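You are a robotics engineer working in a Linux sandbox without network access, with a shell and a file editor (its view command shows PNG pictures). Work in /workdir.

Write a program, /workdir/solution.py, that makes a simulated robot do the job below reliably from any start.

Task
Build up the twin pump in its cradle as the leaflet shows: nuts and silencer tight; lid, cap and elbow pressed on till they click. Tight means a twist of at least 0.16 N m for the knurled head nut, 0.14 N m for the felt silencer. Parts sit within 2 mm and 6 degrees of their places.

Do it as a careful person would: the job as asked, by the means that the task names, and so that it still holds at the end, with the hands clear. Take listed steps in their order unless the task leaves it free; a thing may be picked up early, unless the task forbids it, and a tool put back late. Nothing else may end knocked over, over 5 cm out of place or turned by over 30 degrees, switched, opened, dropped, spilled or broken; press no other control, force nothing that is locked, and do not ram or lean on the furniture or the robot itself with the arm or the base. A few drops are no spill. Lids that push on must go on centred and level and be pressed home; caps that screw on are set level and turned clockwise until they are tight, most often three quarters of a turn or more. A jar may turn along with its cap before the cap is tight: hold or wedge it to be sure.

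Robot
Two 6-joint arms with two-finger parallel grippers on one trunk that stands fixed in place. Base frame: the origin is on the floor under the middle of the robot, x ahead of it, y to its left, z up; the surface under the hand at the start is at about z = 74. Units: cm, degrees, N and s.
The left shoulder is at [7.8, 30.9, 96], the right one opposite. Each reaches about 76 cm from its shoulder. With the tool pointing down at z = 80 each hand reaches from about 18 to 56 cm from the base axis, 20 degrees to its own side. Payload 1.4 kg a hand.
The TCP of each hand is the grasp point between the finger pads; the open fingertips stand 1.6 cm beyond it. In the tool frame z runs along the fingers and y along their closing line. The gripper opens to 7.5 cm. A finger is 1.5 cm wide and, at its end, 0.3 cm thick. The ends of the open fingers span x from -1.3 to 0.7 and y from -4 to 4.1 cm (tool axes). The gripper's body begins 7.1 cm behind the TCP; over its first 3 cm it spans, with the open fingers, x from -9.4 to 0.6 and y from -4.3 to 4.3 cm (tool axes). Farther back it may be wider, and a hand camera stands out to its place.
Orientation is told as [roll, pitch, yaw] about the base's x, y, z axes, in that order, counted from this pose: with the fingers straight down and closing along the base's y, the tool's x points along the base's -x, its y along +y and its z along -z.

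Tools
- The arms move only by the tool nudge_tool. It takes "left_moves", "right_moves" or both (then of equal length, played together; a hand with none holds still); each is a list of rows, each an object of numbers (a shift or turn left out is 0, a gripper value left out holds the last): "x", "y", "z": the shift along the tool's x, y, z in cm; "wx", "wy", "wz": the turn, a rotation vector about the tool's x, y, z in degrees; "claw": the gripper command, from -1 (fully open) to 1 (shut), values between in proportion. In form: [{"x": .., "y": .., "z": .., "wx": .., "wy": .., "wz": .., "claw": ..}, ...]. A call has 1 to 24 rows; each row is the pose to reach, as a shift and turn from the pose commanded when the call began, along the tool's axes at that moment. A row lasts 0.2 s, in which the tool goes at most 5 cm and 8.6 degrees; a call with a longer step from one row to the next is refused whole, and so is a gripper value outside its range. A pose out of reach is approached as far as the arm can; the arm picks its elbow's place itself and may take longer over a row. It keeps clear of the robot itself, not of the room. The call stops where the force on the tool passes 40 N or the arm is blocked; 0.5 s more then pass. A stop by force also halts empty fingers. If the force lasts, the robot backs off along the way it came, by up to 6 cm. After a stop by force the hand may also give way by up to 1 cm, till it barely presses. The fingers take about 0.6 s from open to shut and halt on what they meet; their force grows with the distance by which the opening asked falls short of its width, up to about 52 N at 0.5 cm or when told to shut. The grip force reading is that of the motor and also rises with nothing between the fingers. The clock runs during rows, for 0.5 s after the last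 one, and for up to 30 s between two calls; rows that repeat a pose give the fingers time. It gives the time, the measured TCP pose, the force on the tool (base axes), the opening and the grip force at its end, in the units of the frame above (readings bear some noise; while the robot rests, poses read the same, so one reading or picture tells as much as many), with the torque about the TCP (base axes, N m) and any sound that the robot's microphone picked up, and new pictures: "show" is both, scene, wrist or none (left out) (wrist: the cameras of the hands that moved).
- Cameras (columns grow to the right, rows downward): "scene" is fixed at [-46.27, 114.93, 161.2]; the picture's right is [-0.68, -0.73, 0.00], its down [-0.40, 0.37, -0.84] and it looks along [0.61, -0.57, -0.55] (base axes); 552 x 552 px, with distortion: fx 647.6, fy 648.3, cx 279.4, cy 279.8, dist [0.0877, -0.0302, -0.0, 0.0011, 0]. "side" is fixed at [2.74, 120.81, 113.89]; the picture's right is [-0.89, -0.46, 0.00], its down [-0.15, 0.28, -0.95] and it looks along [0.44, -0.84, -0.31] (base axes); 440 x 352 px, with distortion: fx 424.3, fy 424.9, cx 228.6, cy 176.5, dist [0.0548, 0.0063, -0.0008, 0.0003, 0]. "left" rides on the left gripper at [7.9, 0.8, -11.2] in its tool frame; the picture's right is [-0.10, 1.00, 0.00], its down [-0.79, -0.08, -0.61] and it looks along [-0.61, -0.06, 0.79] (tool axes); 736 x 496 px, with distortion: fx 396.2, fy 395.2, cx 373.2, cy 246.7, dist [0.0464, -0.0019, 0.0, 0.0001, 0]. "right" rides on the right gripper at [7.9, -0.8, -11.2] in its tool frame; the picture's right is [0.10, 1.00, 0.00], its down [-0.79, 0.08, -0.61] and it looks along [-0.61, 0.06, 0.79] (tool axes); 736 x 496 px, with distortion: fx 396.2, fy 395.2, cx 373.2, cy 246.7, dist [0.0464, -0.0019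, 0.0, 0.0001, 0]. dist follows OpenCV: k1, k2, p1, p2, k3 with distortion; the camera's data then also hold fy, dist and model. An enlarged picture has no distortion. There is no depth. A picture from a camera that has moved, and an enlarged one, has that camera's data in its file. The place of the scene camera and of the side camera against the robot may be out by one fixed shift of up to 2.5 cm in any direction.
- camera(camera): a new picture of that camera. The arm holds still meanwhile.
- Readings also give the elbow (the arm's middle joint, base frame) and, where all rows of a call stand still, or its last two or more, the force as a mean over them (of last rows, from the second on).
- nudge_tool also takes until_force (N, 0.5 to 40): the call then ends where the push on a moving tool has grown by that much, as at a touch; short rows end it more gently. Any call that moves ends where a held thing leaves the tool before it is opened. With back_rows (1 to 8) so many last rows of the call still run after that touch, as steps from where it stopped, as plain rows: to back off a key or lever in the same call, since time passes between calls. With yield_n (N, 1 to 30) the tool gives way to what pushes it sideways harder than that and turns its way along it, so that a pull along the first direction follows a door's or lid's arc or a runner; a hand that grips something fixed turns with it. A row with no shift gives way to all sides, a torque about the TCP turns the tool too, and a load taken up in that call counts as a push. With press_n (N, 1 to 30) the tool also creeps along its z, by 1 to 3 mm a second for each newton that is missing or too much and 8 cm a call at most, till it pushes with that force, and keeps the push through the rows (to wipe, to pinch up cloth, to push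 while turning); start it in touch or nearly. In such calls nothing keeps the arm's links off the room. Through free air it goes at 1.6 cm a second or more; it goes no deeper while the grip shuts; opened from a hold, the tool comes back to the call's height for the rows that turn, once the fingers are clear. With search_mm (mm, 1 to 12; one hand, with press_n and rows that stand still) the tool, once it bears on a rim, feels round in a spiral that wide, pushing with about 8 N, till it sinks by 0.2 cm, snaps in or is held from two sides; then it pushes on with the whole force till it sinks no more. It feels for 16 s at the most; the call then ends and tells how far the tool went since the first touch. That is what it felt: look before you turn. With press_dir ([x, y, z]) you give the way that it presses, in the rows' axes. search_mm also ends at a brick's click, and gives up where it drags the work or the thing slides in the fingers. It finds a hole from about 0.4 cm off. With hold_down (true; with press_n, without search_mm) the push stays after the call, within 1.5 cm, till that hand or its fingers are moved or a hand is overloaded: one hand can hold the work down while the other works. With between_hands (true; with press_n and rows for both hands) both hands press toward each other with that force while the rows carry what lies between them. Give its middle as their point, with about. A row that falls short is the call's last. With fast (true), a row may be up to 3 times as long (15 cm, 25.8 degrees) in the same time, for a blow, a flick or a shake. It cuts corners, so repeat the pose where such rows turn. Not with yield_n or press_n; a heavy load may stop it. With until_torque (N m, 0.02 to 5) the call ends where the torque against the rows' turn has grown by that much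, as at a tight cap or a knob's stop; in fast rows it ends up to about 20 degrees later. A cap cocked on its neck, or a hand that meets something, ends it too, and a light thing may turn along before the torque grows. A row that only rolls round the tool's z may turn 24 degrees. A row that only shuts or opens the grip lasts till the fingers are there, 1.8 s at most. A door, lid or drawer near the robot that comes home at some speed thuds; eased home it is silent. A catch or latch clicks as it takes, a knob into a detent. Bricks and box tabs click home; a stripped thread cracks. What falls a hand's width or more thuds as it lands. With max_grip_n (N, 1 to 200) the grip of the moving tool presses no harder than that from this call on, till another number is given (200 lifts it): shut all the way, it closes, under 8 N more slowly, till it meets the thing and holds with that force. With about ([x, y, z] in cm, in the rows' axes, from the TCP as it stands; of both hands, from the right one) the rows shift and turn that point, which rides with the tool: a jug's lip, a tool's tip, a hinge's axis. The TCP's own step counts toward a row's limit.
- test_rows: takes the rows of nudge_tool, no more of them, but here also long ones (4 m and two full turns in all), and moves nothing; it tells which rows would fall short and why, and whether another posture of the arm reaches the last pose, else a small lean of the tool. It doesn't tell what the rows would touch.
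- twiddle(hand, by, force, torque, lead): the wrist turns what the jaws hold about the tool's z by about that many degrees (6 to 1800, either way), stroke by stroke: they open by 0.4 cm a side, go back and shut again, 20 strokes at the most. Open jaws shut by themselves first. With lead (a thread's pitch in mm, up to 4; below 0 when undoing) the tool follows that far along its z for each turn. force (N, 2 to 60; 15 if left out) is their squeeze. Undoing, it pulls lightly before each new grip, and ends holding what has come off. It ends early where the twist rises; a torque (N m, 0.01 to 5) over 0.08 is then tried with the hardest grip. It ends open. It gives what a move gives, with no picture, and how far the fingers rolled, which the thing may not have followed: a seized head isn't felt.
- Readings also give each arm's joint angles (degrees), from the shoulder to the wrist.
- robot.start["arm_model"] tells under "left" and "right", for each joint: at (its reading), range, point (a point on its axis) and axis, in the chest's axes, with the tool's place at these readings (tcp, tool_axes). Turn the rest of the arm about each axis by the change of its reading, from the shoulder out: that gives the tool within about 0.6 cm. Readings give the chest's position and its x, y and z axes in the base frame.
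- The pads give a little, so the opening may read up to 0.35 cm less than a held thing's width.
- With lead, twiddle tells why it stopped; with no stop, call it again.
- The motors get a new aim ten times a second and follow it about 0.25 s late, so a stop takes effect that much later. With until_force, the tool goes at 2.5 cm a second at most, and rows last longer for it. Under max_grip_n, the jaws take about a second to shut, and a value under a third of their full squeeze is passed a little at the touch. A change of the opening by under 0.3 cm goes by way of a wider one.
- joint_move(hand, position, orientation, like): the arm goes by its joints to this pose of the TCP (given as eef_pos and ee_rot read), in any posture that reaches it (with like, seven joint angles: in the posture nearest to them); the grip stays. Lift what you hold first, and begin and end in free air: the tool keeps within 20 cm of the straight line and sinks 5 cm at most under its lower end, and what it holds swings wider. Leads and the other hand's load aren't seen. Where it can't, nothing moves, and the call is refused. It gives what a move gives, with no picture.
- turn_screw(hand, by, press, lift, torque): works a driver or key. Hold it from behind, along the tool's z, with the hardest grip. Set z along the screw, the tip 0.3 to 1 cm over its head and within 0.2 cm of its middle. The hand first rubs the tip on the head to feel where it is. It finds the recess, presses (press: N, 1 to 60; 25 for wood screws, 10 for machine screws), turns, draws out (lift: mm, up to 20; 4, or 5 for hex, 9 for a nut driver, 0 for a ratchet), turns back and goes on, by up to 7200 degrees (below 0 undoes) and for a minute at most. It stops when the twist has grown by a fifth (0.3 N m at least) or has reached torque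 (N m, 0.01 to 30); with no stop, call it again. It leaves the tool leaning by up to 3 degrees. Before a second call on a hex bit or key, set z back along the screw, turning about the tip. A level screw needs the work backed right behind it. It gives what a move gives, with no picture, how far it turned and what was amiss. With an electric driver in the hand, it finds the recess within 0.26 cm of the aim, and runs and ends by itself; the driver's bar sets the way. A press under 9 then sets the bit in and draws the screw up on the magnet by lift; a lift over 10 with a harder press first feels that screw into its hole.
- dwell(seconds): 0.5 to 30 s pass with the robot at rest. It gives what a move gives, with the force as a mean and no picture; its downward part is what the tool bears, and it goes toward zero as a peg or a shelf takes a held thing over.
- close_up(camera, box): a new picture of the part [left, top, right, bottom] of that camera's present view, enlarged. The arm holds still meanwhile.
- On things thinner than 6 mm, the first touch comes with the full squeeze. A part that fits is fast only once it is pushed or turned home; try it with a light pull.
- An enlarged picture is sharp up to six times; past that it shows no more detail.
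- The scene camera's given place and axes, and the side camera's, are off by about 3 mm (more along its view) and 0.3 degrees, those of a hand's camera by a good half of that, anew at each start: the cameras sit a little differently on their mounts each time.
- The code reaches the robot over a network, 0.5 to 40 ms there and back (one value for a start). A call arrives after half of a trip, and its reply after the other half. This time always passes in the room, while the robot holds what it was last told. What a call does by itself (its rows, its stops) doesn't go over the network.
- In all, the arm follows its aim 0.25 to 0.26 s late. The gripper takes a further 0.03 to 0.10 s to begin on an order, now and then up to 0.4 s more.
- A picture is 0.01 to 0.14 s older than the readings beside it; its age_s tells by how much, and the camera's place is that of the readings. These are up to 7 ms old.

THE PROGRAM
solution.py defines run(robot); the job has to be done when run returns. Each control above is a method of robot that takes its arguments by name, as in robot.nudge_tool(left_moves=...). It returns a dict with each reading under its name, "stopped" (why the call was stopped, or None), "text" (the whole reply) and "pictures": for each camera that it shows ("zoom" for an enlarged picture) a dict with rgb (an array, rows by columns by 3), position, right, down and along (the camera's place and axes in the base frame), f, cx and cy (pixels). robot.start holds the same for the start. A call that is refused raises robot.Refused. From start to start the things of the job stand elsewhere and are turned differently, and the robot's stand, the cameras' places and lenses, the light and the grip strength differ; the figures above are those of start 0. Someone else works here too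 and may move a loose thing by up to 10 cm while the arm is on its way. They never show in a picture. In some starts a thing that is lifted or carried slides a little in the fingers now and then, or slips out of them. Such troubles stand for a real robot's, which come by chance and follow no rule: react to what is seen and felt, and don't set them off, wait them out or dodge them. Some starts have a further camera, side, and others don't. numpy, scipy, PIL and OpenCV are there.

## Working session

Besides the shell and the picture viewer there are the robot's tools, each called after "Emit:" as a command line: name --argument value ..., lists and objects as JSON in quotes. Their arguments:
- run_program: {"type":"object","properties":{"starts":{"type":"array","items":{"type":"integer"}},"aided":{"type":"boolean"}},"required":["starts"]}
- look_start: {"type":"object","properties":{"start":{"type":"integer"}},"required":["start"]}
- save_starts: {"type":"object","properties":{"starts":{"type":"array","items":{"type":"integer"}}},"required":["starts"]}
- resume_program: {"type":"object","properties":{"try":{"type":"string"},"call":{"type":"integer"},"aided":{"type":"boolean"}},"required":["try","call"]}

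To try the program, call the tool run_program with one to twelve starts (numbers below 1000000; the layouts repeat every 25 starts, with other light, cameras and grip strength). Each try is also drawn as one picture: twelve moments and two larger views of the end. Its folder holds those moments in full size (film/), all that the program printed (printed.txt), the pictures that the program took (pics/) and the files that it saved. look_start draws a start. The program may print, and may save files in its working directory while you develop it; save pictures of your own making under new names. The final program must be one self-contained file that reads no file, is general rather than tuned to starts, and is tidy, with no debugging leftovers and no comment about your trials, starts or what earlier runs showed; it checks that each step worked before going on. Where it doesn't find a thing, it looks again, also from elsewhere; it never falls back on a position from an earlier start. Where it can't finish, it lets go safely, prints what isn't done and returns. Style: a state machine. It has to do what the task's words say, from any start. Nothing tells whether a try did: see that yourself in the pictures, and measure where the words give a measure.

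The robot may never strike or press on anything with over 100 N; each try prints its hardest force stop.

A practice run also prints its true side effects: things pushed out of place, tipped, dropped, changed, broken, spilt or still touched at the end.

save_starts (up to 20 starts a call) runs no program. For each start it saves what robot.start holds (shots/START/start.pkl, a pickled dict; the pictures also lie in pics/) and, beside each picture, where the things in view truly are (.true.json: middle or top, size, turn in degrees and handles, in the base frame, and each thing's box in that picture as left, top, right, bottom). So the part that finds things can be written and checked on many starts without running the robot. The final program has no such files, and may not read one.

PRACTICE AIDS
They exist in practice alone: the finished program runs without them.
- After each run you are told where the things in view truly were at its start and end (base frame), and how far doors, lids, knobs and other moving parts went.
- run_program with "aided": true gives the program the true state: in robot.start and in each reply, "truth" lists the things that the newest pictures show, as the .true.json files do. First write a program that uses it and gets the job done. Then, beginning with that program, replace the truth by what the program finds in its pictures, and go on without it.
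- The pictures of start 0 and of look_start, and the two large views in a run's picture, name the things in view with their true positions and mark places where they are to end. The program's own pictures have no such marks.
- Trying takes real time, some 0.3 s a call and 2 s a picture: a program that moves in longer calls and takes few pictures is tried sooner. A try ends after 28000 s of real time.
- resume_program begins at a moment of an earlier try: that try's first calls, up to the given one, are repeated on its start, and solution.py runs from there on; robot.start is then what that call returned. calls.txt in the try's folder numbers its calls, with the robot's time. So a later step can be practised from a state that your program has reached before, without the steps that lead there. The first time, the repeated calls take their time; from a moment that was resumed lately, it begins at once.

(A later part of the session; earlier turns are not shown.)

```bash
cd /workdir && sed -n 270,520p src/g_hand.py
```

```text
    def askew(self):
        """Whether the held part has turned, or slid aside or too deep into the fingers."""
        slid = step_of(inverse(self.grasp.hold) @ self.hold)
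        return norm(slid[3:]) > 10 or norm(slid[:2]) > 0.9 or slid[2] > 0.45

    @property
    def barely_holds(self):
        return (inverse(self.grasp.hold) @ self.hold)[2, 3] < -max(0.5 * self.grasp.depth, 0.3)

    # -- handling loose parts

    def pick(self, part, grasp):
        """From above a part that has just been measured, takes it and lifts it clear."""
        straight = 1.5 if part.rest else 0.5
        self.slide(withdrawn(grasp.tool(part.pose), straight, min(grasp.depth + 0.8, 4.0)), 2.0)
        if self.see_part(part, 0.2) is False:
            raise Trouble("the %s is no longer there" % part.kind.name)
        self.slide(withdrawn(grasp.tool(part.pose), straight, 0.5), 1.0)
        self.seize(part, grasp, part.pose)
        self.bench.loose.remove(part)
        self.leave(straight, self.CLEAR, 1.5)
        self.see_hold(self.zoom(carry(self.tool @ self.hold, part.kind.hull + np.sign(part.kind.hull - 0.1))))

    def seize(self, part, grasp, where):
        """With the fingers about a part, brings them to their place and shuts them."""
        goal, nip = grasp.tool(where), (0, 0, 1.0)
        self.settle(shifted(goal, 0.3 * UP), nip, 0.08, 0.2, 1.5, 4)
        self.settle(goal, nip, 0.1, 0.08, 1.5, 3)
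        if (self.tool - goal)[2, 3] > 0.15:
            self.sink((self.tool - goal)[2, 3], np.zeros(6))
        self.grip(grasp.width + 0.5)
        hold = grasp.aside @ inverse(self.tool) @ where
        self.grip(0.0)
        if abs(self.width - grasp.width + 0.15) > 0.4:
            self.grip(grasp.wide)
            raise Trouble("the fingers missed the %s" % part.kind.name)
        hold[1, :] = grasp.hold[1, :]
        self.hold = self.first_hold = pose(hold[:3, 3], Rotation.from_matrix(hold[:3, :3]).as_matrix())
        self.part, self.grasp = part, Grasp(self.hold, grasp.width, grasp.tilt, grasp.depth)

    def right(self):
        """Goes over to the held part's upright frame, if it was taken as it lay fallen over."""
        kind = self.part.kind
        if kind is not kind.upright:
            self.part.kind, self.grasp = kind.upright, kind.righted(self.grasp)
            self.hold, self.first_hold = self.hold @ kind.lie, self.first_hold @ kind.lie

    def as_held(self, share=1.0):
        """The grasp that the hand has now, allowing for this share of the part's turn in the fingers."""
        turned = turn(share * turn_of(self.hold[:3, :3] @ self.grasp.hold[:3, :3].T))
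        hold = pose(self.hold[:3, 3], turned @ self.grasp.hold[:3, :3])
        hold = hold @ pose(UP * min(carry(inverse(hold) @ self.hold, self.part.kind.hull)[:, 2].min(), 0))
        return Grasp(hold, self.grasp.width, self.grasp.tilt, self.grasp.depth)

    def leave(self, straight, rise, pace=2.0):
        """Lifts the hand clear."""
        tool = self.tool
        bend = withdrawn(tool, straight, min(straight, rise))
        self.follow(self.eased(np.r_[between(tool, bend), between(bend, withdrawn(tool, straight, rise))]), pace)

    def back_off(self):
        """Takes the hand up out of whatever it was at; empty fingers open first."""
        self.relax()
        if self.part is None:
            self.grip(min(max(self.width + 1.2, 2.5), self.OPEN), 2)
        tool = self.tool
        over_pump = self.gauge.pump_origin is not None and norm((tool - self.gauge.pump)[:2, 3]) < 12.5
        rise = (BED + 25 if over_pump else TABLE + self.CLEAR + 2) - tool[2, 3]
        if rise > 0.5:
            self.leave(20 if over_pump else 1.5, rise, 1.2)

    def lift_off(self, part):
        """Lifts the open fingers straight up from a part on the pump, till they are above it and above the studs."""
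        top = BED + max(part.place[2] + part.kind.height, 18.3)
        self.leave(20, top + 2.2 - carry(self.tool, self.TIPS)[2], 1.3)

    def has_room(self, tools, width, without=None):
        """Tells whether the hand can still come down to these poses, by what is known now."""
        obstacles = self.bench.obstacles(without)
        return np.isfinite(self.rate(np.array(tools), width, obstacles, 1.5, self.CLEAR, self.bench.margin - 0.2, 0.5)).all()

    def put(self, where, kinds, share=1.0):
        """Sets the held part down on the table, after a look for parts of these kinds in its way."""
        part = self.part
        self.travel(self.joints_for(withdrawn(self.as_held(share).tool(where), 1.5, self.CLEAR)))
        self.see_hold(self.look_around(kinds))
        goal = self.as_held(share).tool(where)
        if not self.has_room([goal], self.grasp.wide) or any(Part(part.kind, where).clashes(each) for each in self.bench.loose):
            raise Trouble("the %s can't be set down here" % part.kind.name)
        self.slide(withdrawn(goal, 1.5, 1.5), 2.0)
        self.feel_hold()
        self.settle(shifted(goal, 0.6 * UP), self.hold[:3, 3], 0.3, 0.2, 0.8, 4)
        self.touch_down(goal)
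        self.bear(-2.0 * UP, self.hold[:3, 3])
        self.relax()
        part.pose, part.rest = self.tool @ self.hold, 0.0
        part.pose = part.level
        self.bench.loose.append(part)
        self.grip(self.grasp.loose, 2)
        self.grip(self.grasp.wide)
        self.part = None
        self.leave(1.5, self.CLEAR)

    def drag(self, part, hook, shift):
        """From above a part, sets a fingertip behind one of its edges and rakes it in for as long as it follows."""
        self.slide(withdrawn(hook.tool(part.pose), 1.5, 2.0), 2.0)
        self.see_part(part, 0.2)
        goal, ahead, stride = hook.tool(part.pose), unit(shift), 0.15 + 2 * hook.depth
        self.settle(shifted(goal, (hook.depth + 0.35) * UP), self.TIPS, 0.08, 0.2, 2.5, 6)
        self.touch_down(goal)
        self.bear(-self.RAKE_PUSH / 2 * UP, self.TIPS)
        start, origin, touch = self.tool, part.place, carry(inverse(hook.hold), self.TIPS)
        seen = True
        for gone in np.arange(stride, norm(shift) + 0.8 + stride, stride):
            before = carry(self.tool, self.TIPS)
            pulled = self.glide(shifted(start, gone * ahead), 0.5, push=self.RAKE_PUSH)
            tips = carry(self.tool, self.TIPS)
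            part.pose = shifted(part.pose, 0.8 * (tips - before) * [1, 1, 0])
            seen_before, seen = seen, self.see_part(part, 0.5)
            if not (pulled and (seen or seen_before)) or (part.place - origin) @ ahead > norm(shift) - 0.3:
                break
            if seen and (tips - carry(part.pose, touch)) @ ahead > stride:
                break
        self.relax()
        self.leave(1.5, self.CLEAR)

    def sink(self, depth, owed):
        """Aims the tool lower by `depth`, and makes up what is `owed` sideways and in turn. Returns how far it sank.

        What the move leaves open is written back to `owed`.
        """
        before, point = self.tool, self.hold[:3, 3] if self.part else (0, 0, 1.5)
        owed[2] = -depth
        change = self.best_change(owed, point, np.array([0.05, 0.05, 0.08, 0.8, 0.8, 0.6]))
        owed -= self.rates(point) @ change
        way, lag = np.sign(change), self.aim - self.joints
        self.send(self.short_rows([self.aim + change + np.where(way * lag < 0.15, self.leads(way) - lag, 0)]))
        return (carry(before, point) - carry(self.tool, point))[2]

    def touch_down(self, goal):
        """Lowers the tool in short steps till it rests on something near this pose."""
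        short, owed = 0.0, np.zeros(6)
        for _ in range(12):
            height = (self.tool - goal)[2, 3]
            depth = np.clip(0.6 * height, 0.15, 0.4)
            short = max(short + depth - self.sink(depth, owed) - 0.03, 0)
            if short > 0.2 and height < 0.6 or short > 0.6 or height < -0.7:
                return

    # -- fitting

    def line_up(self, seat, height):
        """Brings the held part exactly over its seat, by pictures of both."""
        kind = self.part.kind
        for _ in range(4):
            spot = self.gauge.pump @ seat
            self.settle(shifted(spot, height * UP) @ inverse(self.hold), self.hold[:3, 3], 0.05, 0.15, 0.8, 6)
            before = inverse(self.gauge.pump) @ self.tool @ self.hold
            view = self.zoom(np.r_[carry(self.tool @ self.hold, kind.hull), carry(spot, kind.hull)], 42.0)
            self.see_hold(view)
            if self.askew:
                raise Trouble("the %s lies askew in the fingers" % kind.name)
            if not (self.see_pump(view) or self.see_pump(self.picture())):
                raise Trouble("the pump doesn't show under the %s" % kind.name)
            after = inverse(self.gauge.pump) @ self.tool @ self.hold
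            if np.linalg.norm(carry(after, kind.bulk[[0, -1]]) - carry(before, kind.bulk[[0, -1]]), axis=1).max() < 0.2:
                break
        self.settle(shifted(self.gauge.pump @ seat, height * UP) @ inverse(self.hold), self.hold[:3, 3], 0.05, 0.2, 0.8, 5)

    def over(self, seat):
        """How high the held part is over its seat."""
        return (self.tool @ self.hold - self.gauge.pump @ seat)[2, 3]

    def enter(self, seat, depth, limit):
        """Lowers the held part till it is `depth` over its seat, clicks, or withstands a push of `limit` newtons."""
        clicks, short, force, owed = self.clicks, 0.0, 0.0, np.zeros(6)
        for _ in range(60):
            height, lead = self.over(seat), self.part.kind.lead
            if height <= depth or force >= limit or self.clicks > clicks:
                break
            if short < 0.35:
                down = min(0.25 if height > lead - 0.4 else 0.6, max(height - max(depth, 0), 0) + 0.2)
                if height > lead + 0.05:
                    owed = self.miss(self.gauge.pump @ seat @ inverse(self.hold), self.hold[:3, 3])
                sank = max(self.sink(down, owed), 0)
                short = max(short + (down - sank) * (0.5 if self.over(seat) > lead + 0.3 else 1) - 0.05, 0)
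            else:
                force = max(force + 2.0, 5.0)
                self.bear(-force * UP, self.hold[:3, 3])
                if height - self.over(seat) > 0.3 and self.over(seat) > 0.6:
                    self.relax()
                    short = force = 0.0
            self.feel_hold()
        self.relax()

    # -- screwing

    def free_to_turn(self, hold, width, poses, obstacles):
        """For each pose of a part that is held so, whether the hand can stand there with ease."""
        tools = poses @ inverse(hold)
        return (self.rate(tools, width, obstacles, 20, 1.0, 0.1) < 3.2) & (self.joints_for(tools)[:, 2] > Chain.BEND + 28)

    def stroke_plan(self, kind, spot, obstacles):
        """The grasp that turns a part farthest at this spot, and the yaws at which a stroke begins and ends."""
        yaws = heading(spot[:3, 3] - self.chain.foot) + np.arange(130, -131, -5.0)
        poses, best = upright_poses(spot[None, :3, 3], yaws, spot[2, 3]), (0, None, 0, 0)
        for grasp in kind.grasps((13, 8, 20, 28)):
            free = self.free_to_turn(grasp.hold, grasp.wide, poses, obstacles)
            for first, last in np.flatnonzero(np.diff(np.r_[False, free, False])).reshape(-1, 2):
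                if last - first > best[0] + 3:
                    best = last - first, grasp, yaws[first], yaws[last - 1]
        if best[0] < 8:
            raise Trouble("no room to turn the %s" % kind.name)
        return best[1:]

    def yaw_at(self, spot, hold):
        """The yaw of a part held so, counted on from the arm's heading without a jump."""
        ahead = heading(spot[:3, 3] - self.chain.foot)
        return ahead + wrap(yaw_of(self.tool @ hold) - ahead)

    def swing(self, spot, hold, yaw, pace, **options):
        """Turns the hand about the upright line through the spot. False if it was stopped."""
        now = self.yaw_at(spot, hold)
        poses = upright_poses(spot[None, :3, 3], np.linspace(now, yaw, int(abs(yaw - now) / 3) + 2)[1:], spot[2, 3])
        return self.follow(self.joints_for(poses @ inverse(hold)), pace, fast=pace > 4, **options)

    @property
    def twist(self):
        """The clockwise torque that the hand puts on what it holds, friction included."""
        return self.reply[self.side + "_ft_torque"][2]

    def wind(self, spot, hold, end, pace):
        """One clockwise stroke as far as the yaw `end`. True if the part has become tight on the way.

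        The twist that counts as tight leaves room for the friction that the reading includes.
        """
        if self.swing(spot, hold, end, pace, push=self.SCREW_PUSH, until_torque=0.25) and self.twist < self.FIRM:
            return False
        stride, firm = 4.0, 0
        for _ in range(14):
            yaw = self.yaw_at(spot, hold)
            if yaw < end - 9 or self.chain.slack(self.aim) < -1.4:
                break
            self.swing(spot, hold, yaw - stride, 3.0, push=self.SCREW_PUSH)
            stride, firm = np.clip(yaw - self.yaw_at(spot, hold) + 1.5, 4.0, 6.0), firm + (self.twist > self.FIRM)
            if self.twist > self.TIGHT or firm > 5:
                return True
        return False
```

```bash
cd /workdir && sed -n 1,300p src/h_job.py
```

```text
# ---------------------------------------------------------------- the job

class Step:
    """One part of the leaflet and its seat in the pump's frame."""

    def __init__(self, kind, x, y, z, yaw=0.0):
        self.kind, self.seat = kind, pose([x, y, z], yaw=yaw)
        self.clear = max(kind.lead + 1.5, 19.5 - z if abs(y) > 3 else 0)
        self.tilts = (0, 10, 20, 30, 40) if kind in (NUT, ELBOW, SILENCER) else (10, 20) if kind is LID else (0, 10, 20)


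def leaflet_steps():
    steps = [Step(CAPACITOR, 6, 0, 7.93), Step(LID, -4.5, 0, 10.1), Step(CAP, 6, 0, 13.47)]
    for kind, z in ((SLEEVE, 10.7), (PLATE, 13.96), (REED, 14.9), (GASKET, 14.9)):
        steps += [Step(kind, 0, y, z) for y in BANKS]
    steps += [Step(BLACK_HEAD, 0, 6, 15.2), Step(SILVER_HEAD, 0, -6, 15.2, 180)]
    steps += [Step(NUT, x, y, 17.3) for y in BANKS for x in STUDS]
    return steps + [Step(ELBOW, 0, -7.2, 16.63), Step(SILENCER, 0, 7.2, 16.75), Step(PIPE, 0, 0, 16.5)]


class Plan:
    """Which hand takes which part how, where it brings it, and the state that does so."""

    def __init__(self, cost, hand, part, grasp, target, then):
        self.cost, self.hand, self.part, self.grasp, self.target, self.then = cost, hand, part, grasp, target, then


class Planner:
    """Finds ways to get a part to its seat: straight, by way of a place on the table, or after dragging it nearer.

    An end is a plan for a part wherever it lies: to seat it or, if it has fallen over, to stand it up.
    """

    TILTS = [*range(-40, 46, 5), 48, 51, 55]

    def __init__(self, bench, fitter, step, failed=()):
        self.bench, self.fitter, self.hands, self.step, self.failed = bench, fitter, (fitter, fitter.other), step, failed
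        bench.margin = Bench.MARGINS[0]
        self.ends = {step.kind: [end for grasp in step.kind.grasps(step.tilts) for end in self.seating(grasp, grasp)]}

    def plan(self):
        """The best plan for any of the loose parts of the kind, or None."""
        parts = self.bench.parts(self.step.kind) if self.ends[self.step.kind] else []
        for part in parts:
            if part.kind not in self.ends:
                self.ends[part.kind] = list(self.rightings(part))
        for margin, way in itertools.product(Bench.MARGINS, (self.direct, self.staged, self.dragged)):
            self.bench.margin = margin
            plans = [plan for part in parts for plan in way(part, self.bench.obstacles(part))]
            if plans:
                return min(plans, key=lambda plan: plan.cost + 5 * (plan.part.belief < 2))
        return None

    def seating(self, taken, grasp):
        """The best end on the seat, if any, for a part that is `taken` in one way and then held with this grasp."""
        kind, fitter, pump = self.step.kind, self.fitter, self.bench.gauge.pump
        seats, obstacles, assembly = kind.alike(self.step.seat), self.bench.obstacles(), self.bench.assembly()
        tools = withdrawn(grasp.tool(pump @ seats), 1, 0.6)
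        costs = fitter.rate(tools, grasp.loose, obstacles, 20, self.step.clear, 0.05)
        for k, eye in enumerate((inverse(pump) @ tools @ fitter.mount)[:, :3, 3]):
            if np.isfinite(costs[k]):
                hidden = assembly.hides(eye, carry(seats[k], kind.hull) + (kind.lead + 0.5) * UP, 0.3).mean()
                costs[k] += 8 * hidden if hidden < 0.27 else np.inf
        if kind.fastening == "screw":
            free = fitter.free_to_turn(grasp.hold, grasp.wide, pose(0.5 * UP) @ pump @ seats, obstacles)
            room = np.cumprod([np.roll(free, k) for k in range(13)], 0).sum(0)
            costs += np.where(room > 3, 0.3 * (13 - room), np.inf)
        if np.isfinite(costs.min()):
            yield Plan(costs.min() + 0.04 * abs(grasp.tilt), fitter, None, taken, seats[np.argmin(costs)], "bring")

    def rightings(self, part):
        """The ends for a part that has fallen over."""
        kind, obstacles = self.step.kind, self.bench.obstacles(part)
        for taken in part.kind.grasps(self.TILTS):
            grasp = part.kind.righted(taken)
            if abs(grasp.tilt) <= 60:
                yield from self.seating(taken, grasp)
            for hand in self.hands if abs(grasp.tilt) <= 55 and abs(grasp.tilt) + abs(taken.tilt) > 80 else ():
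                poses, ways, costs = self.places(hand, kind, grasp, part.place, obstacles)
                if len(poses):
                    costs += np.minimum(self.direct_costs(kind, poses, obstacles), 9)
                    yield Plan(costs.min() + 6, hand, None, taken, ways[np.argmin(costs)], "stand_up")

    def shunned(self, hand, part, grasp):
        """The added cost of a way that is like those which have gone wrong."""
        return 1.5 * sum(plan.hand is hand and abs(plan.grasp.tilt - grasp.tilt) < 4 and norm(plan.part.place - part.place) < 5
                         for plan in self.failed)

    def direct_costs(self, kind, poses, obstacles):
        """For each pose of the part, the cost of the best end from there."""
        costs = [end.cost + end.hand.pick_costs(kind, end.grasp, poses, obstacles)[0] for end in self.ends[kind]]
        return np.min(costs + [np.full(len(poses), np.inf)], 0)

    def remoteness(self, poses):
        """How far each pose is beyond the fitter's easy reach."""
        return np.maximum(np.linalg.norm((poses[..., :3, 3] - self.fitter.chain.foot)[..., :2], axis=-1) - 42, 0)

    def direct(self, part, obstacles):
        for end in self.ends[part.kind]:
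            cost = end.cost + end.hand.pick_costs(part.kind, end.grasp, part.level[None], obstacles)[0][0]
            if np.isfinite(cost):
                yield Plan(cost + self.shunned(end.hand, part, end.grasp), end.hand, part, end.grasp, end.target, end.then)

    def places(self, hand, kind, grasp, origin, obstacles, toll=0.015):
        """Where a hand can set a part down: the poses, the way it holds the part in each, and the costs.

        Each cm from the origin costs `toll`.
        """
        grid, free = self.bench.floor(2.0)
        room = obstacles.gaps(grid[free] + 0.5 * UP, kind.radius, 4.0)
        spots, room = upright_poses(grid[free], [0], TABLE)[room > 1.0], room[room > 1.0]
        far = np.linalg.norm((spots[:, :3, 3] - hand.chain.foot)[:, :2], axis=1)
        worth = room - 0.2 * self.remoteness(spots) - 0.2 * np.maximum(np.abs(far - 36 - 0.35 * grasp.tilt) - 8, 0)
        best = np.argsort(toll * np.linalg.norm(spots[:, :3, 3] - origin, axis=1) - worth)[:30]
        poses = upright_poses(spots[best, :3, 3], range(0, kind.period or 1, 20), TABLE)
        costs, ways = hand.pick_costs(kind, grasp, poses, obstacles)
        costs += toll * np.linalg.norm(poses[:, :3, 3] - origin, axis=1)
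        return (values[np.isfinite(costs)] for values in (poses, ways, costs))

    def takes(self, part, obstacles):
        """Which hands can take the part with which grasps, and at what cost; the best first."""
        grasps = part.kind.grasps(self.TILTS)
        for offer in (grasps, [grasp.swayed(sway) for grasp in grasps if grasp.width < 3.6 for sway in (-8, 8)]):
            takes = [(hand.pick_costs(part.kind, grasp, part.level[None], obstacles)[0][0] + 0.03 * abs(grasp.tilt)
                      + self.shunned(hand, part, grasp), hand, grasp) for hand in self.hands for grasp in offer]
            takes = sorted((take for take in takes if np.isfinite(take[0])), key=lambda take: take[0])
            if takes:
                break
        return takes

    def staged(self, part, obstacles):
        halfway = []
        for cost, hand, grasp in self.takes(part, obstacles)[:6]:
            poses, ways, puts = self.places(hand, part.kind, grasp.swayed(0), part.place, obstacles)
            if len(poses):
                totals = cost + puts + self.direct_costs(part.kind, poses, obstacles)
                if np.isfinite(totals.min()):
                    return [Plan(totals.min(), hand, part, grasp, ways[np.argmin(totals)], "stage")]
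                totals = cost + puts + 0.3 * self.remoteness(poses)
                if self.remoteness(poses[np.argmin(totals)]) < self.remoteness(part.pose) - 4:
                    halfway.append(Plan(totals.min() + 10, hand, part, grasp, ways[np.argmin(totals)], "stage"))
        return halfway

    def dragged(self, part, obstacles):
        kind = part.kind
        if part.rest or kind.rim is None:
            return
        shifts = np.array([length * level_dir(angle) for angle in range(0, 360, 15) for length in (3, 5, 7, 10, 13)])
        track = carry(part.level, kind.bulk) + shifts[:, None, None] * np.linspace(0, 1, 8)[:, None, None]
        gaps = obstacles.gaps(track, 0.0, 2.5).min(2)
        free = (gaps > np.minimum(0.5 * gaps[:, :1] - 0.1, 1.0)).all(1) & (track[:, -1, :, 0].min(1) > Bench.NEAR_EDGE + 2)
        shifts, gaps = shifts[free], gaps[free]
        if not len(shifts):
            return
        ends = upright_poses(part.place + shifts, [yaw_of(part.pose)], TABLE)
        for hand in self.hands:
            if norm((part.place - hand.chain.foot)[:2]) > 78:
                continue
            later = np.min([hand.pick_costs(kind, grasp, ends, obstacles)[0] + 0.06 * grasp.tilt
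                            for grasp in kind.grasps([0, 15, 30, 40])], 0)
            far = np.linalg.norm((ends[:, :3, 3] - hand.chain.foot)[:, :2], axis=1)
            hemmed = 9 - obstacles.gaps(ends[:, :3, 3] + 10 * UP, 0.0, 9.0)
            totals = np.minimum(later, 6 + 0.3 * np.abs(far - 40) + hemmed) + 0.05 * np.linalg.norm(shifts, axis=1) - 0.5 * gaps.min(1)
            best, shunned = np.inf, [plan.grasp for plan in self.failed if plan.hand is hand and plan.then == "drag"]
            for k in np.argsort(totals)[:40]:
                if totals[k] + 1.5 > best:
                    break
                cost, hook = hand.hook(part, shifts[k], obstacles, shunned)
                if totals[k] + cost < best:
                    best = totals[k] + cost
                    yield Plan(best, hand, part, hook, shifts[k], "drag")


class Job:
    """The state machine. Each state is a method that returns the name of the next one."""

    MOVES, TROUBLES, STROKES = 24, 8, 24
    AT_THE_SEAT = ("insert", "start_thread", "screw", "release", "check", "inspect", "retake")

    def __init__(self, robot):
        self.robot, self.mishaps = robot, (Trouble, robot.Refused, ArithmeticError, LookupError, ValueError)
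        self.bench = Bench(Gauge())
        self.hands = [Hand(robot, side, self.bench) for side in ("left", "right")]
        for hand, other in zip(self.hands, self.hands[::-1]):
            hand.other = other
        self.steps = leaflet_steps()
        self.fitter = self.plan = self.broken_off = None
        self.moves, self.troubles, self.failed, self.fast = 0, 0, [], False
        self.state = "prepare"

    def run(self):
        while self.state:
            self.advance()

    def advance(self):
        try:
            self.state = getattr(self, self.state)()
        except self.mishaps as trouble:
            print("%s: %s" % (self.state, trouble))
            self.troubles += 1
            if self.state != "recover":
                self.broken_off = self.state
            self.state = "recover" if self.troubles <= self.TROUBLES else "give_up"

    @property
    def step(self):
        return self.steps[0]

    @property
    def needed(self):
        return [step.kind for step in self.steps]

    @property
    def sought(self):
        """The kinds to look for: all that are needed, and the next one fallen over if it has given trouble."""
        return self.needed + self.step.kind.fallen * (self.moves > 1 or self.moves > 0 and self.step.kind in self.lacking())

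    def lacking(self, belief=1):
        """The kinds of which fewer parts are known so well than are still needed."""
        known = [part.kind.upright for part in self.bench.loose if part.belief >= belief]
        return [kind for kind in KINDS if known.count(kind) < self.needed.count(kind)]

    def use(self, hand):
        hand.other.park()
        return hand

    # -- getting to know the bench

    def prepare(self):
        for hand in self.hands:
            hand.leave(0, max(100 - hand.tool[2, 3], 1))
            hand.park()
            hand.find_mount()
        return "find_pump"

    def find_pump(self):
        for view, camera in self.overviews():
            fit = self.bench.find_pump(view, camera)
            if fit:
                self.bench.place_pump(camera @ fit.pose)
                self.bench.note_leaflet(view, self.bench.gauge.pump @ inverse(fit.pose), Shape())
                return "calibrate"
        raise Trouble("the pump is not in sight")

    def overviews(self):
        """Pictures of the table with their cameras' poses: from the fixed cameras first, then from the hands."""
        for name in ("scene", "side"):
            if name in self.robot.start["pictures"]:
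                view = View(self.robot.start["pictures"][name])
                yield view, view.stated
                view = View(self.robot.camera(camera=name)["pictures"][name])
                yield view, view.stated
        for hand in self.hands:
            for joints in self.use(hand).outlooks()[:6]:
                hand.travel(joints)
                yield hand.picture(), hand.camera

    def calibrate(self):
        """Learns each arm's errors by looking at the pump from several sides."""
        pump = self.bench.gauge.pump
        self.fitter = self.hands[0 if pump[1, 3] > 0 else 1]
        marks = carry(pump, np.r_[dots(11, (4, 8), (4, 3), (0, 0)), dots(18, (3.4, 6)), dots(1, (6, 11))])
        for hand in (self.fitter, self.fitter.other):
            postures = self.use(hand).outlooks(400)
            worth = np.sqrt(hand.sees(postures, marks, Shape(), 55.0)).sum(1)
            seen = 0
            for _ in range(7):
                joints = postures[np.argmax(worth)]
                worth *= 1 - np.exp(-(np.linalg.norm(postures - joints, axis=1) / 60) ** 2)
                hand.travel(joints)
                seen += hand.see_pump(hand.picture(), None, 4, 2500)
                if seen == 3:
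                    break
            else:
                raise Trouble("the pump doesn't show to the %s hand" % hand.side)
        return "survey"

    def survey(self):
        self.search(KINDS, belief=2)
        doubted = self.lacking(2)
        self.bench.loose = [part for part in self.bench.loose if part.belief > 1 or part.kind in doubted]
        return "choose"

    def search(self, kinds, near=None, belief=1):
        """Looks over the table with both hands till each part of these kinds has been seen `belief` times."""
        if not set(kinds) & set(self.lacking(belief)):
            return
        grid, free = self.bench.floor(2.0)
        cells = grid[free] + UP
        need = np.ones(len(cells)) if near is None else 0.02 + (np.linalg.norm(cells - near, axis=1) < 13)
        offers, heeded = {}, []
        for hand in self.hands:
            postures = hand.outlooks()
            offers[hand] = postures, hand.sees(postures, cells, self.bench.blinds())
        last = next((hand for hand in self.hands if hand is getattr(self.plan, "hand", None)), self.fitter.other)
        for _ in range(28):
            gains = {hand: offers[hand][1] @ need * (1 if hand is last else 0.5) for hand in self.hands}
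            last = max(self.hands, key=lambda hand: gains[hand].max())
```

```bash
cd /workdir && sed -n 300,580p src/h_job.py
```

```text
            last = max(self.hands, key=lambda hand: gains[hand].max())
            joints, values = (offer[np.argmax(gains[last])] for offer in offers[last])
            need *= 1 - 0.95 * np.sqrt(values)
            values[:] = 0
            self.use(last).travel(joints, Arm.OPEN)
            last.look_around(self.sought)
            wanted = set(kinds) & set(self.lacking(belief))
            if not wanted:
                return
            for part in self.bench.loose:
                spot = np.linalg.norm(cells - part.place, axis=1) < 3
                if part.belief < belief and part not in heeded:
                    need[spot] += 4
                    heeded.append(part)
                elif part.belief >= belief:
                    need[spot] = 0

    # -- planning

    def choose(self):
        if not self.steps:
            return "finish"
        kind = self.step.kind
        self.plan, self.moves = None, self.moves + 1
        if self.moves > self.MOVES:
            return "give_up"
        if not self.bench.parts(kind):
            self.search([kind])
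        self.plan = Planner(self.bench, self.fitter, self.step, self.failed).plan()
        if self.plan is None:
            self.bench.loose = [part for part in self.bench.loose if part.kind.upright is not kind and part.belief > 1]
            self.troubles += 2
            raise Trouble("no %s can be found and taken" % kind.name)
        return "approach"

    # -- moving parts

    def approach(self):
        plan, hand, part = self.plan, self.use(self.plan.hand), self.plan.part
        if plan.then != "drag":
            part.pose = hand.pick_costs(part.kind, plan.grasp, part.level[None], self.bench.obstacles(part))[1][0]
        hand.travel(hand.joints_for(withdrawn(plan.grasp.tool(part.level), 1.5, Hand.CLEAR)), plan.grasp.wide)
        before = part.place
        form = part.kind
        hand.look_around(self.sought)
        if part.kind is not form:
            return "choose"
        seen = hand.see_part(part, 0.6)
        self.bench.loose = [other for other in self.bench.loose if other is not part and not (seen and other.clashes(part))]
        if seen is not False:
            self.bench.loose.append(part)
        if not seen:
            self.failed.append(plan)
            self.moves += 1
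            self.search([self.step.kind], before)
            return "choose"
        tool = plan.grasp.tool(part.level)
        tools = [tool, shifted(tool, plan.target)] if plan.then == "drag" else [tool]
        if norm(part.place - before) > 1.5 or not hand.has_room(tools, plan.grasp.wide, part):
            return "choose"
        return "drag" if plan.then == "drag" else "take"

    def drag(self):
        plan, before = self.plan, self.plan.part.place
        plan.hand.drag(plan.part, plan.grasp, plan.target)
        if (plan.part.place - before) @ unit(plan.target) < 0.7:
            self.failed.append(plan)
        return "choose"

    def take(self):
        hand, part = self.plan.hand, self.plan.part
        hand.pick(part, self.plan.grasp)
        if hand.askew or hand.barely_holds:
            print("the %s has slid in the fingers" % part.kind.name)
            self.failed.append(self.plan)
            return "set_down"
        return self.plan.then

    def stage(self):
        self.plan.hand.put(self.plan.target, self.needed)
        return "choose"

    def stand_up(self):
        self.plan.hand.right()
        return self.stage()

    def bring(self):
        hand, seat = self.fitter, self.plan.target
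        hand.right()
        hand.travel(hand.joints_for(shifted(self.bench.gauge.pump @ seat, self.step.clear * UP) @ inverse(hand.hold)))
        view = hand.picture()
        hand.see_hold(view)
        hand.see_pump(view)
        return "set_down" if hand.askew else "insert"

    def insert(self):
        hand, seat, kind = self.fitter, self.plan.target, self.step.kind
        self.fast = False
        for _ in range(4):
            hand.settle(shifted(self.bench.gauge.pump @ seat, hand.over(seat) * UP) @ inverse(hand.hold),
                        hand.hold[:3, 3], 0.12, 0.5, 1.5, 3)
            hand.slide(shifted(self.bench.gauge.pump @ seat, (kind.lead + 0.6) * UP) @ inverse(hand.hold), 1.0)
            hand.line_up(seat, kind.lead + 0.45)
            clicks = hand.clicks
            drop = max(0.35 - lowest_tip(inverse(hand.hold)), 0.6) if kind is GASKET else 0.35
            hand.enter(seat, drop if kind is GASKET else -0.6, 18 if kind.fastening == "click" else 7)
            if kind.fastening == "click":
                self.fast = hand.clicks > clicks
                if self.fast:
                    return "release"
            elif kind.fastening == "screw":
                if hand.over(seat) < kind.lead - 0.17:
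                    return "start_thread"
            elif hand.over(seat) < min(kind.lead - 0.3, drop + 0.3):
                return "release"
            hand.leave(9, kind.lead + 1 - hand.over(seat), 0.8)
        raise Trouble("the %s doesn't go on" % kind.name)

    def start_thread(self):
        """Turns the part into its thread before the fingers first let go of it."""
        hand, part, seat = self.fitter, self.plan.part, self.plan.target
        spot = shifted(self.bench.gauge.pump @ seat, hand.over(seat) * UP)
        yaws = hand.yaw_at(spot, hand.hold) - np.arange(0, 220, 5.0)
        free = hand.free_to_turn(hand.hold, hand.grasp.wide, upright_poses(spot[None, :3, 3], yaws, spot[2, 3]),
                                 self.bench.obstacles())
        hand.swing(spot, hand.hold, yaws[np.argmin(np.r_[True, free[3:], False]) + 1], 4.0,
                   push=hand.SCREW_PUSH, until_torque=0.3)
        height = hand.over(seat)
        hand.relax()
        hand.feel_hold()
        if height > part.kind.lead - 0.15:
            raise Trouble("the %s hasn't caught its thread" % part.kind.name)
        part.pose, hand.part = shifted(seat, hand.over(seat) * UP), None
        hand.grip(hand.grasp.loose, 2)
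        hand.grip(hand.grasp.wide)
        return "screw"

    def screw(self):
        """Runs the part down stroke by stroke till it withstands a firm twist."""
        hand, part, seat, gauge = self.fitter, self.plan.part, self.plan.target, self.bench.gauge
        grasp, begin, end = hand.stroke_plan(part.kind, gauge.pump @ seat, self.bench.obstacles())
        spot = shifted(gauge.pump @ part.pose, 0.3 * UP)
        goal = grasp.tool(pose(spot[:3, 3], yaw=np.clip(hand.yaw_at(spot, grasp.hold), end, begin)))
        if norm((goal - hand.tool)[:3, 3]) > 2:
            hand.travel(hand.joints_for(shifted(goal, (grasp.depth + 1.5) * UP)), grasp.wide)
        hand.slide(goal, 1.5)
        for _ in range(self.STROKES):
            hand.swing(shifted(gauge.pump @ part.pose, 0.3 * UP), grasp.hold, begin, 8.0)
            if not hand.see_seated(part, 50.0):
                raise Trouble("the %s doesn't show on its thread" % part.kind.name)
            height = (part.pose - seat)[2, 3]
            part.pose = shifted(seat, height * UP)
            spot = gauge.pump @ part.pose
            hand.settle(grasp.tool(pose(spot[:3, 3], yaw=begin)), hand.TIPS, 0.12, 0.1, 1.5, 4)
            hand.grip(0.0)
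            self.fast = hand.wind(spot, grasp.hold, end, 8.0 if height > 0.24 else 4.0)
            hand.relax()
            hand.grip(grasp.wide)
            if self.fast:
                hand.lift_off(part)
                return "check"
        raise Trouble("the %s doesn't get tight" % part.kind.name)

    def release(self):
        hand, part = self.fitter, self.plan.part
        part.pose, hand.part = self.plan.target, None
        hand.grip(hand.grasp.loose, 2)
        hand.lift_off(part)
        return "check"

    def check(self):
        """Looks whether the part sits as it should."""
        hand, part, seat, kind = self.fitter, self.plan.part, self.plan.target, self.step.kind
        hand.grip(min(self.plan.grasp.width + 3, Arm.OPEN))
        part.pose = seat
        if not hand.see_seated(part):
            return "inspect"
        return self.judge()

    def inspect(self):
        """Looks for the part on its seat from other sides."""
        hand, part, seat, pump = self.fitter, self.plan.part, self.plan.target, self.bench.gauge.pump
        postures = hand.outlooks()
        marks = carry(pump @ seat, part.kind.hull[part.kind.hull[:, 2] > part.kind.height / 2])
        for joints in postures[np.argsort(-hand.sees(postures, marks, self.bench.blinds(), 30.0).sum(1))[:3]]:
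            hand.travel(joints, Arm.OPEN)
            part.pose = seat
            if hand.see_seated(part):
                return self.judge()
        print("the %s is not on its seat" % part.kind.name)
        return "choose"

    def judge(self):
        """Names the state that follows on seeing the part at its seat."""
        part, kind = self.plan.part, self.step.kind
        miss = inverse(self.plan.target) @ part.pose
        placed = norm(miss[:2, 3]) < 0.3 and tilt_of(miss) < 6 and (not kind.period or abs(yaw_of(miss)) < 6)
        if kind.fastening == "screw" and placed and not self.fast:
            return "screw"
        if not placed or miss[2, 3] > 0.3 or kind.fastening and not self.fast:
            return "retake"
        self.bench.fitted.append(part)
        self.steps.pop(0)
        self.moves, self.troubles, self.failed = 0, 0, []
        return "choose"

    def retake(self):
        """Takes hold of a part that sits badly, to fit it anew."""
        hand, part, grasp, seat = self.fitter, self.plan.part, self.fitter.grasp, self.plan.target
        print("the %s doesn't sit right" % part.kind.name)
        self.troubles += 2
        if self.troubles > self.TROUBLES:
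            return "give_up"
        where = self.bench.gauge.pump @ part.pose
        hand.travel(hand.joints_for(shifted(grasp.tool(where), self.step.clear * UP)), grasp.wide)
        hand.slide(shifted(grasp.tool(where), 0.5 * UP), 1.0)
        hand.seize(part, grasp, where)
        hand.leave(20, max(part.kind.lead + 1 - hand.over(seat), 0.5), 0.8)
        return "insert"

    # -- trouble and the end

    def recover(self):
        """Gets the hands clear, takes stock of what they hold, and names the state to go on with."""
        plan, dropped = self.plan, False
        for hand in self.hands:
            if hand.part and not hand.holds:
                hand.part, dropped = None, True
            hand.back_off()
        if self.broken_off in ("prepare", "find_pump", "calibrate", "survey"):
            return "find_pump" if self.broken_off == "calibrate" else self.broken_off
        if plan is None:
            return "choose"
        if plan.hand.part:
            again = plan not in self.failed and self.broken_off != "set_down" and not plan.hand.askew
            self.failed.append(plan)
            return plan.then if again else "set_down"
        if self.broken_off in self.AT_THE_SEAT:
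            return "inspect"
        if dropped:
            self.bench.loose.append(plan.part)
        else:
            self.failed.append(plan)
        return "choose"

    def set_down(self):
        """Puts the held part on a free place of the table, nearby if it can."""
        hand, planner = self.plan.hand, Planner(self.bench, self.fitter, self.step)
        origin = carry(hand.tool, hand.hold[:3, 3])
        for share, toll in itertools.product((1.0, 0.6, 0.0), (0.3, 0.015)):
            _, ways, costs = planner.places(hand, hand.part.kind, hand.as_held(share), origin, self.bench.obstacles(), toll)
            if len(ways):
                hand.put(ways[np.argmin(costs)], self.needed, share)
                return "choose"
        raise Trouble("no place for the %s" % hand.part.kind.name)

    def give_up(self):
        print("Not done: " + ", ".join(step.kind.name for step in self.steps))
        for hand in self.hands:
            try:
                if hand.holds:
                    hand.back_off()
                    self.set_down()
                hand.part = None
                hand.back_off()
                hand.park()
            except self.mishaps as trouble:
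                print("the %s hand stays where it is: %s" % (hand.side, trouble))
        return None

    def finish(self):
        for hand in self.hands:
            hand.park()
        print("The pump is built up.")
        return None


def run(robot):
    Job(robot).run()
```

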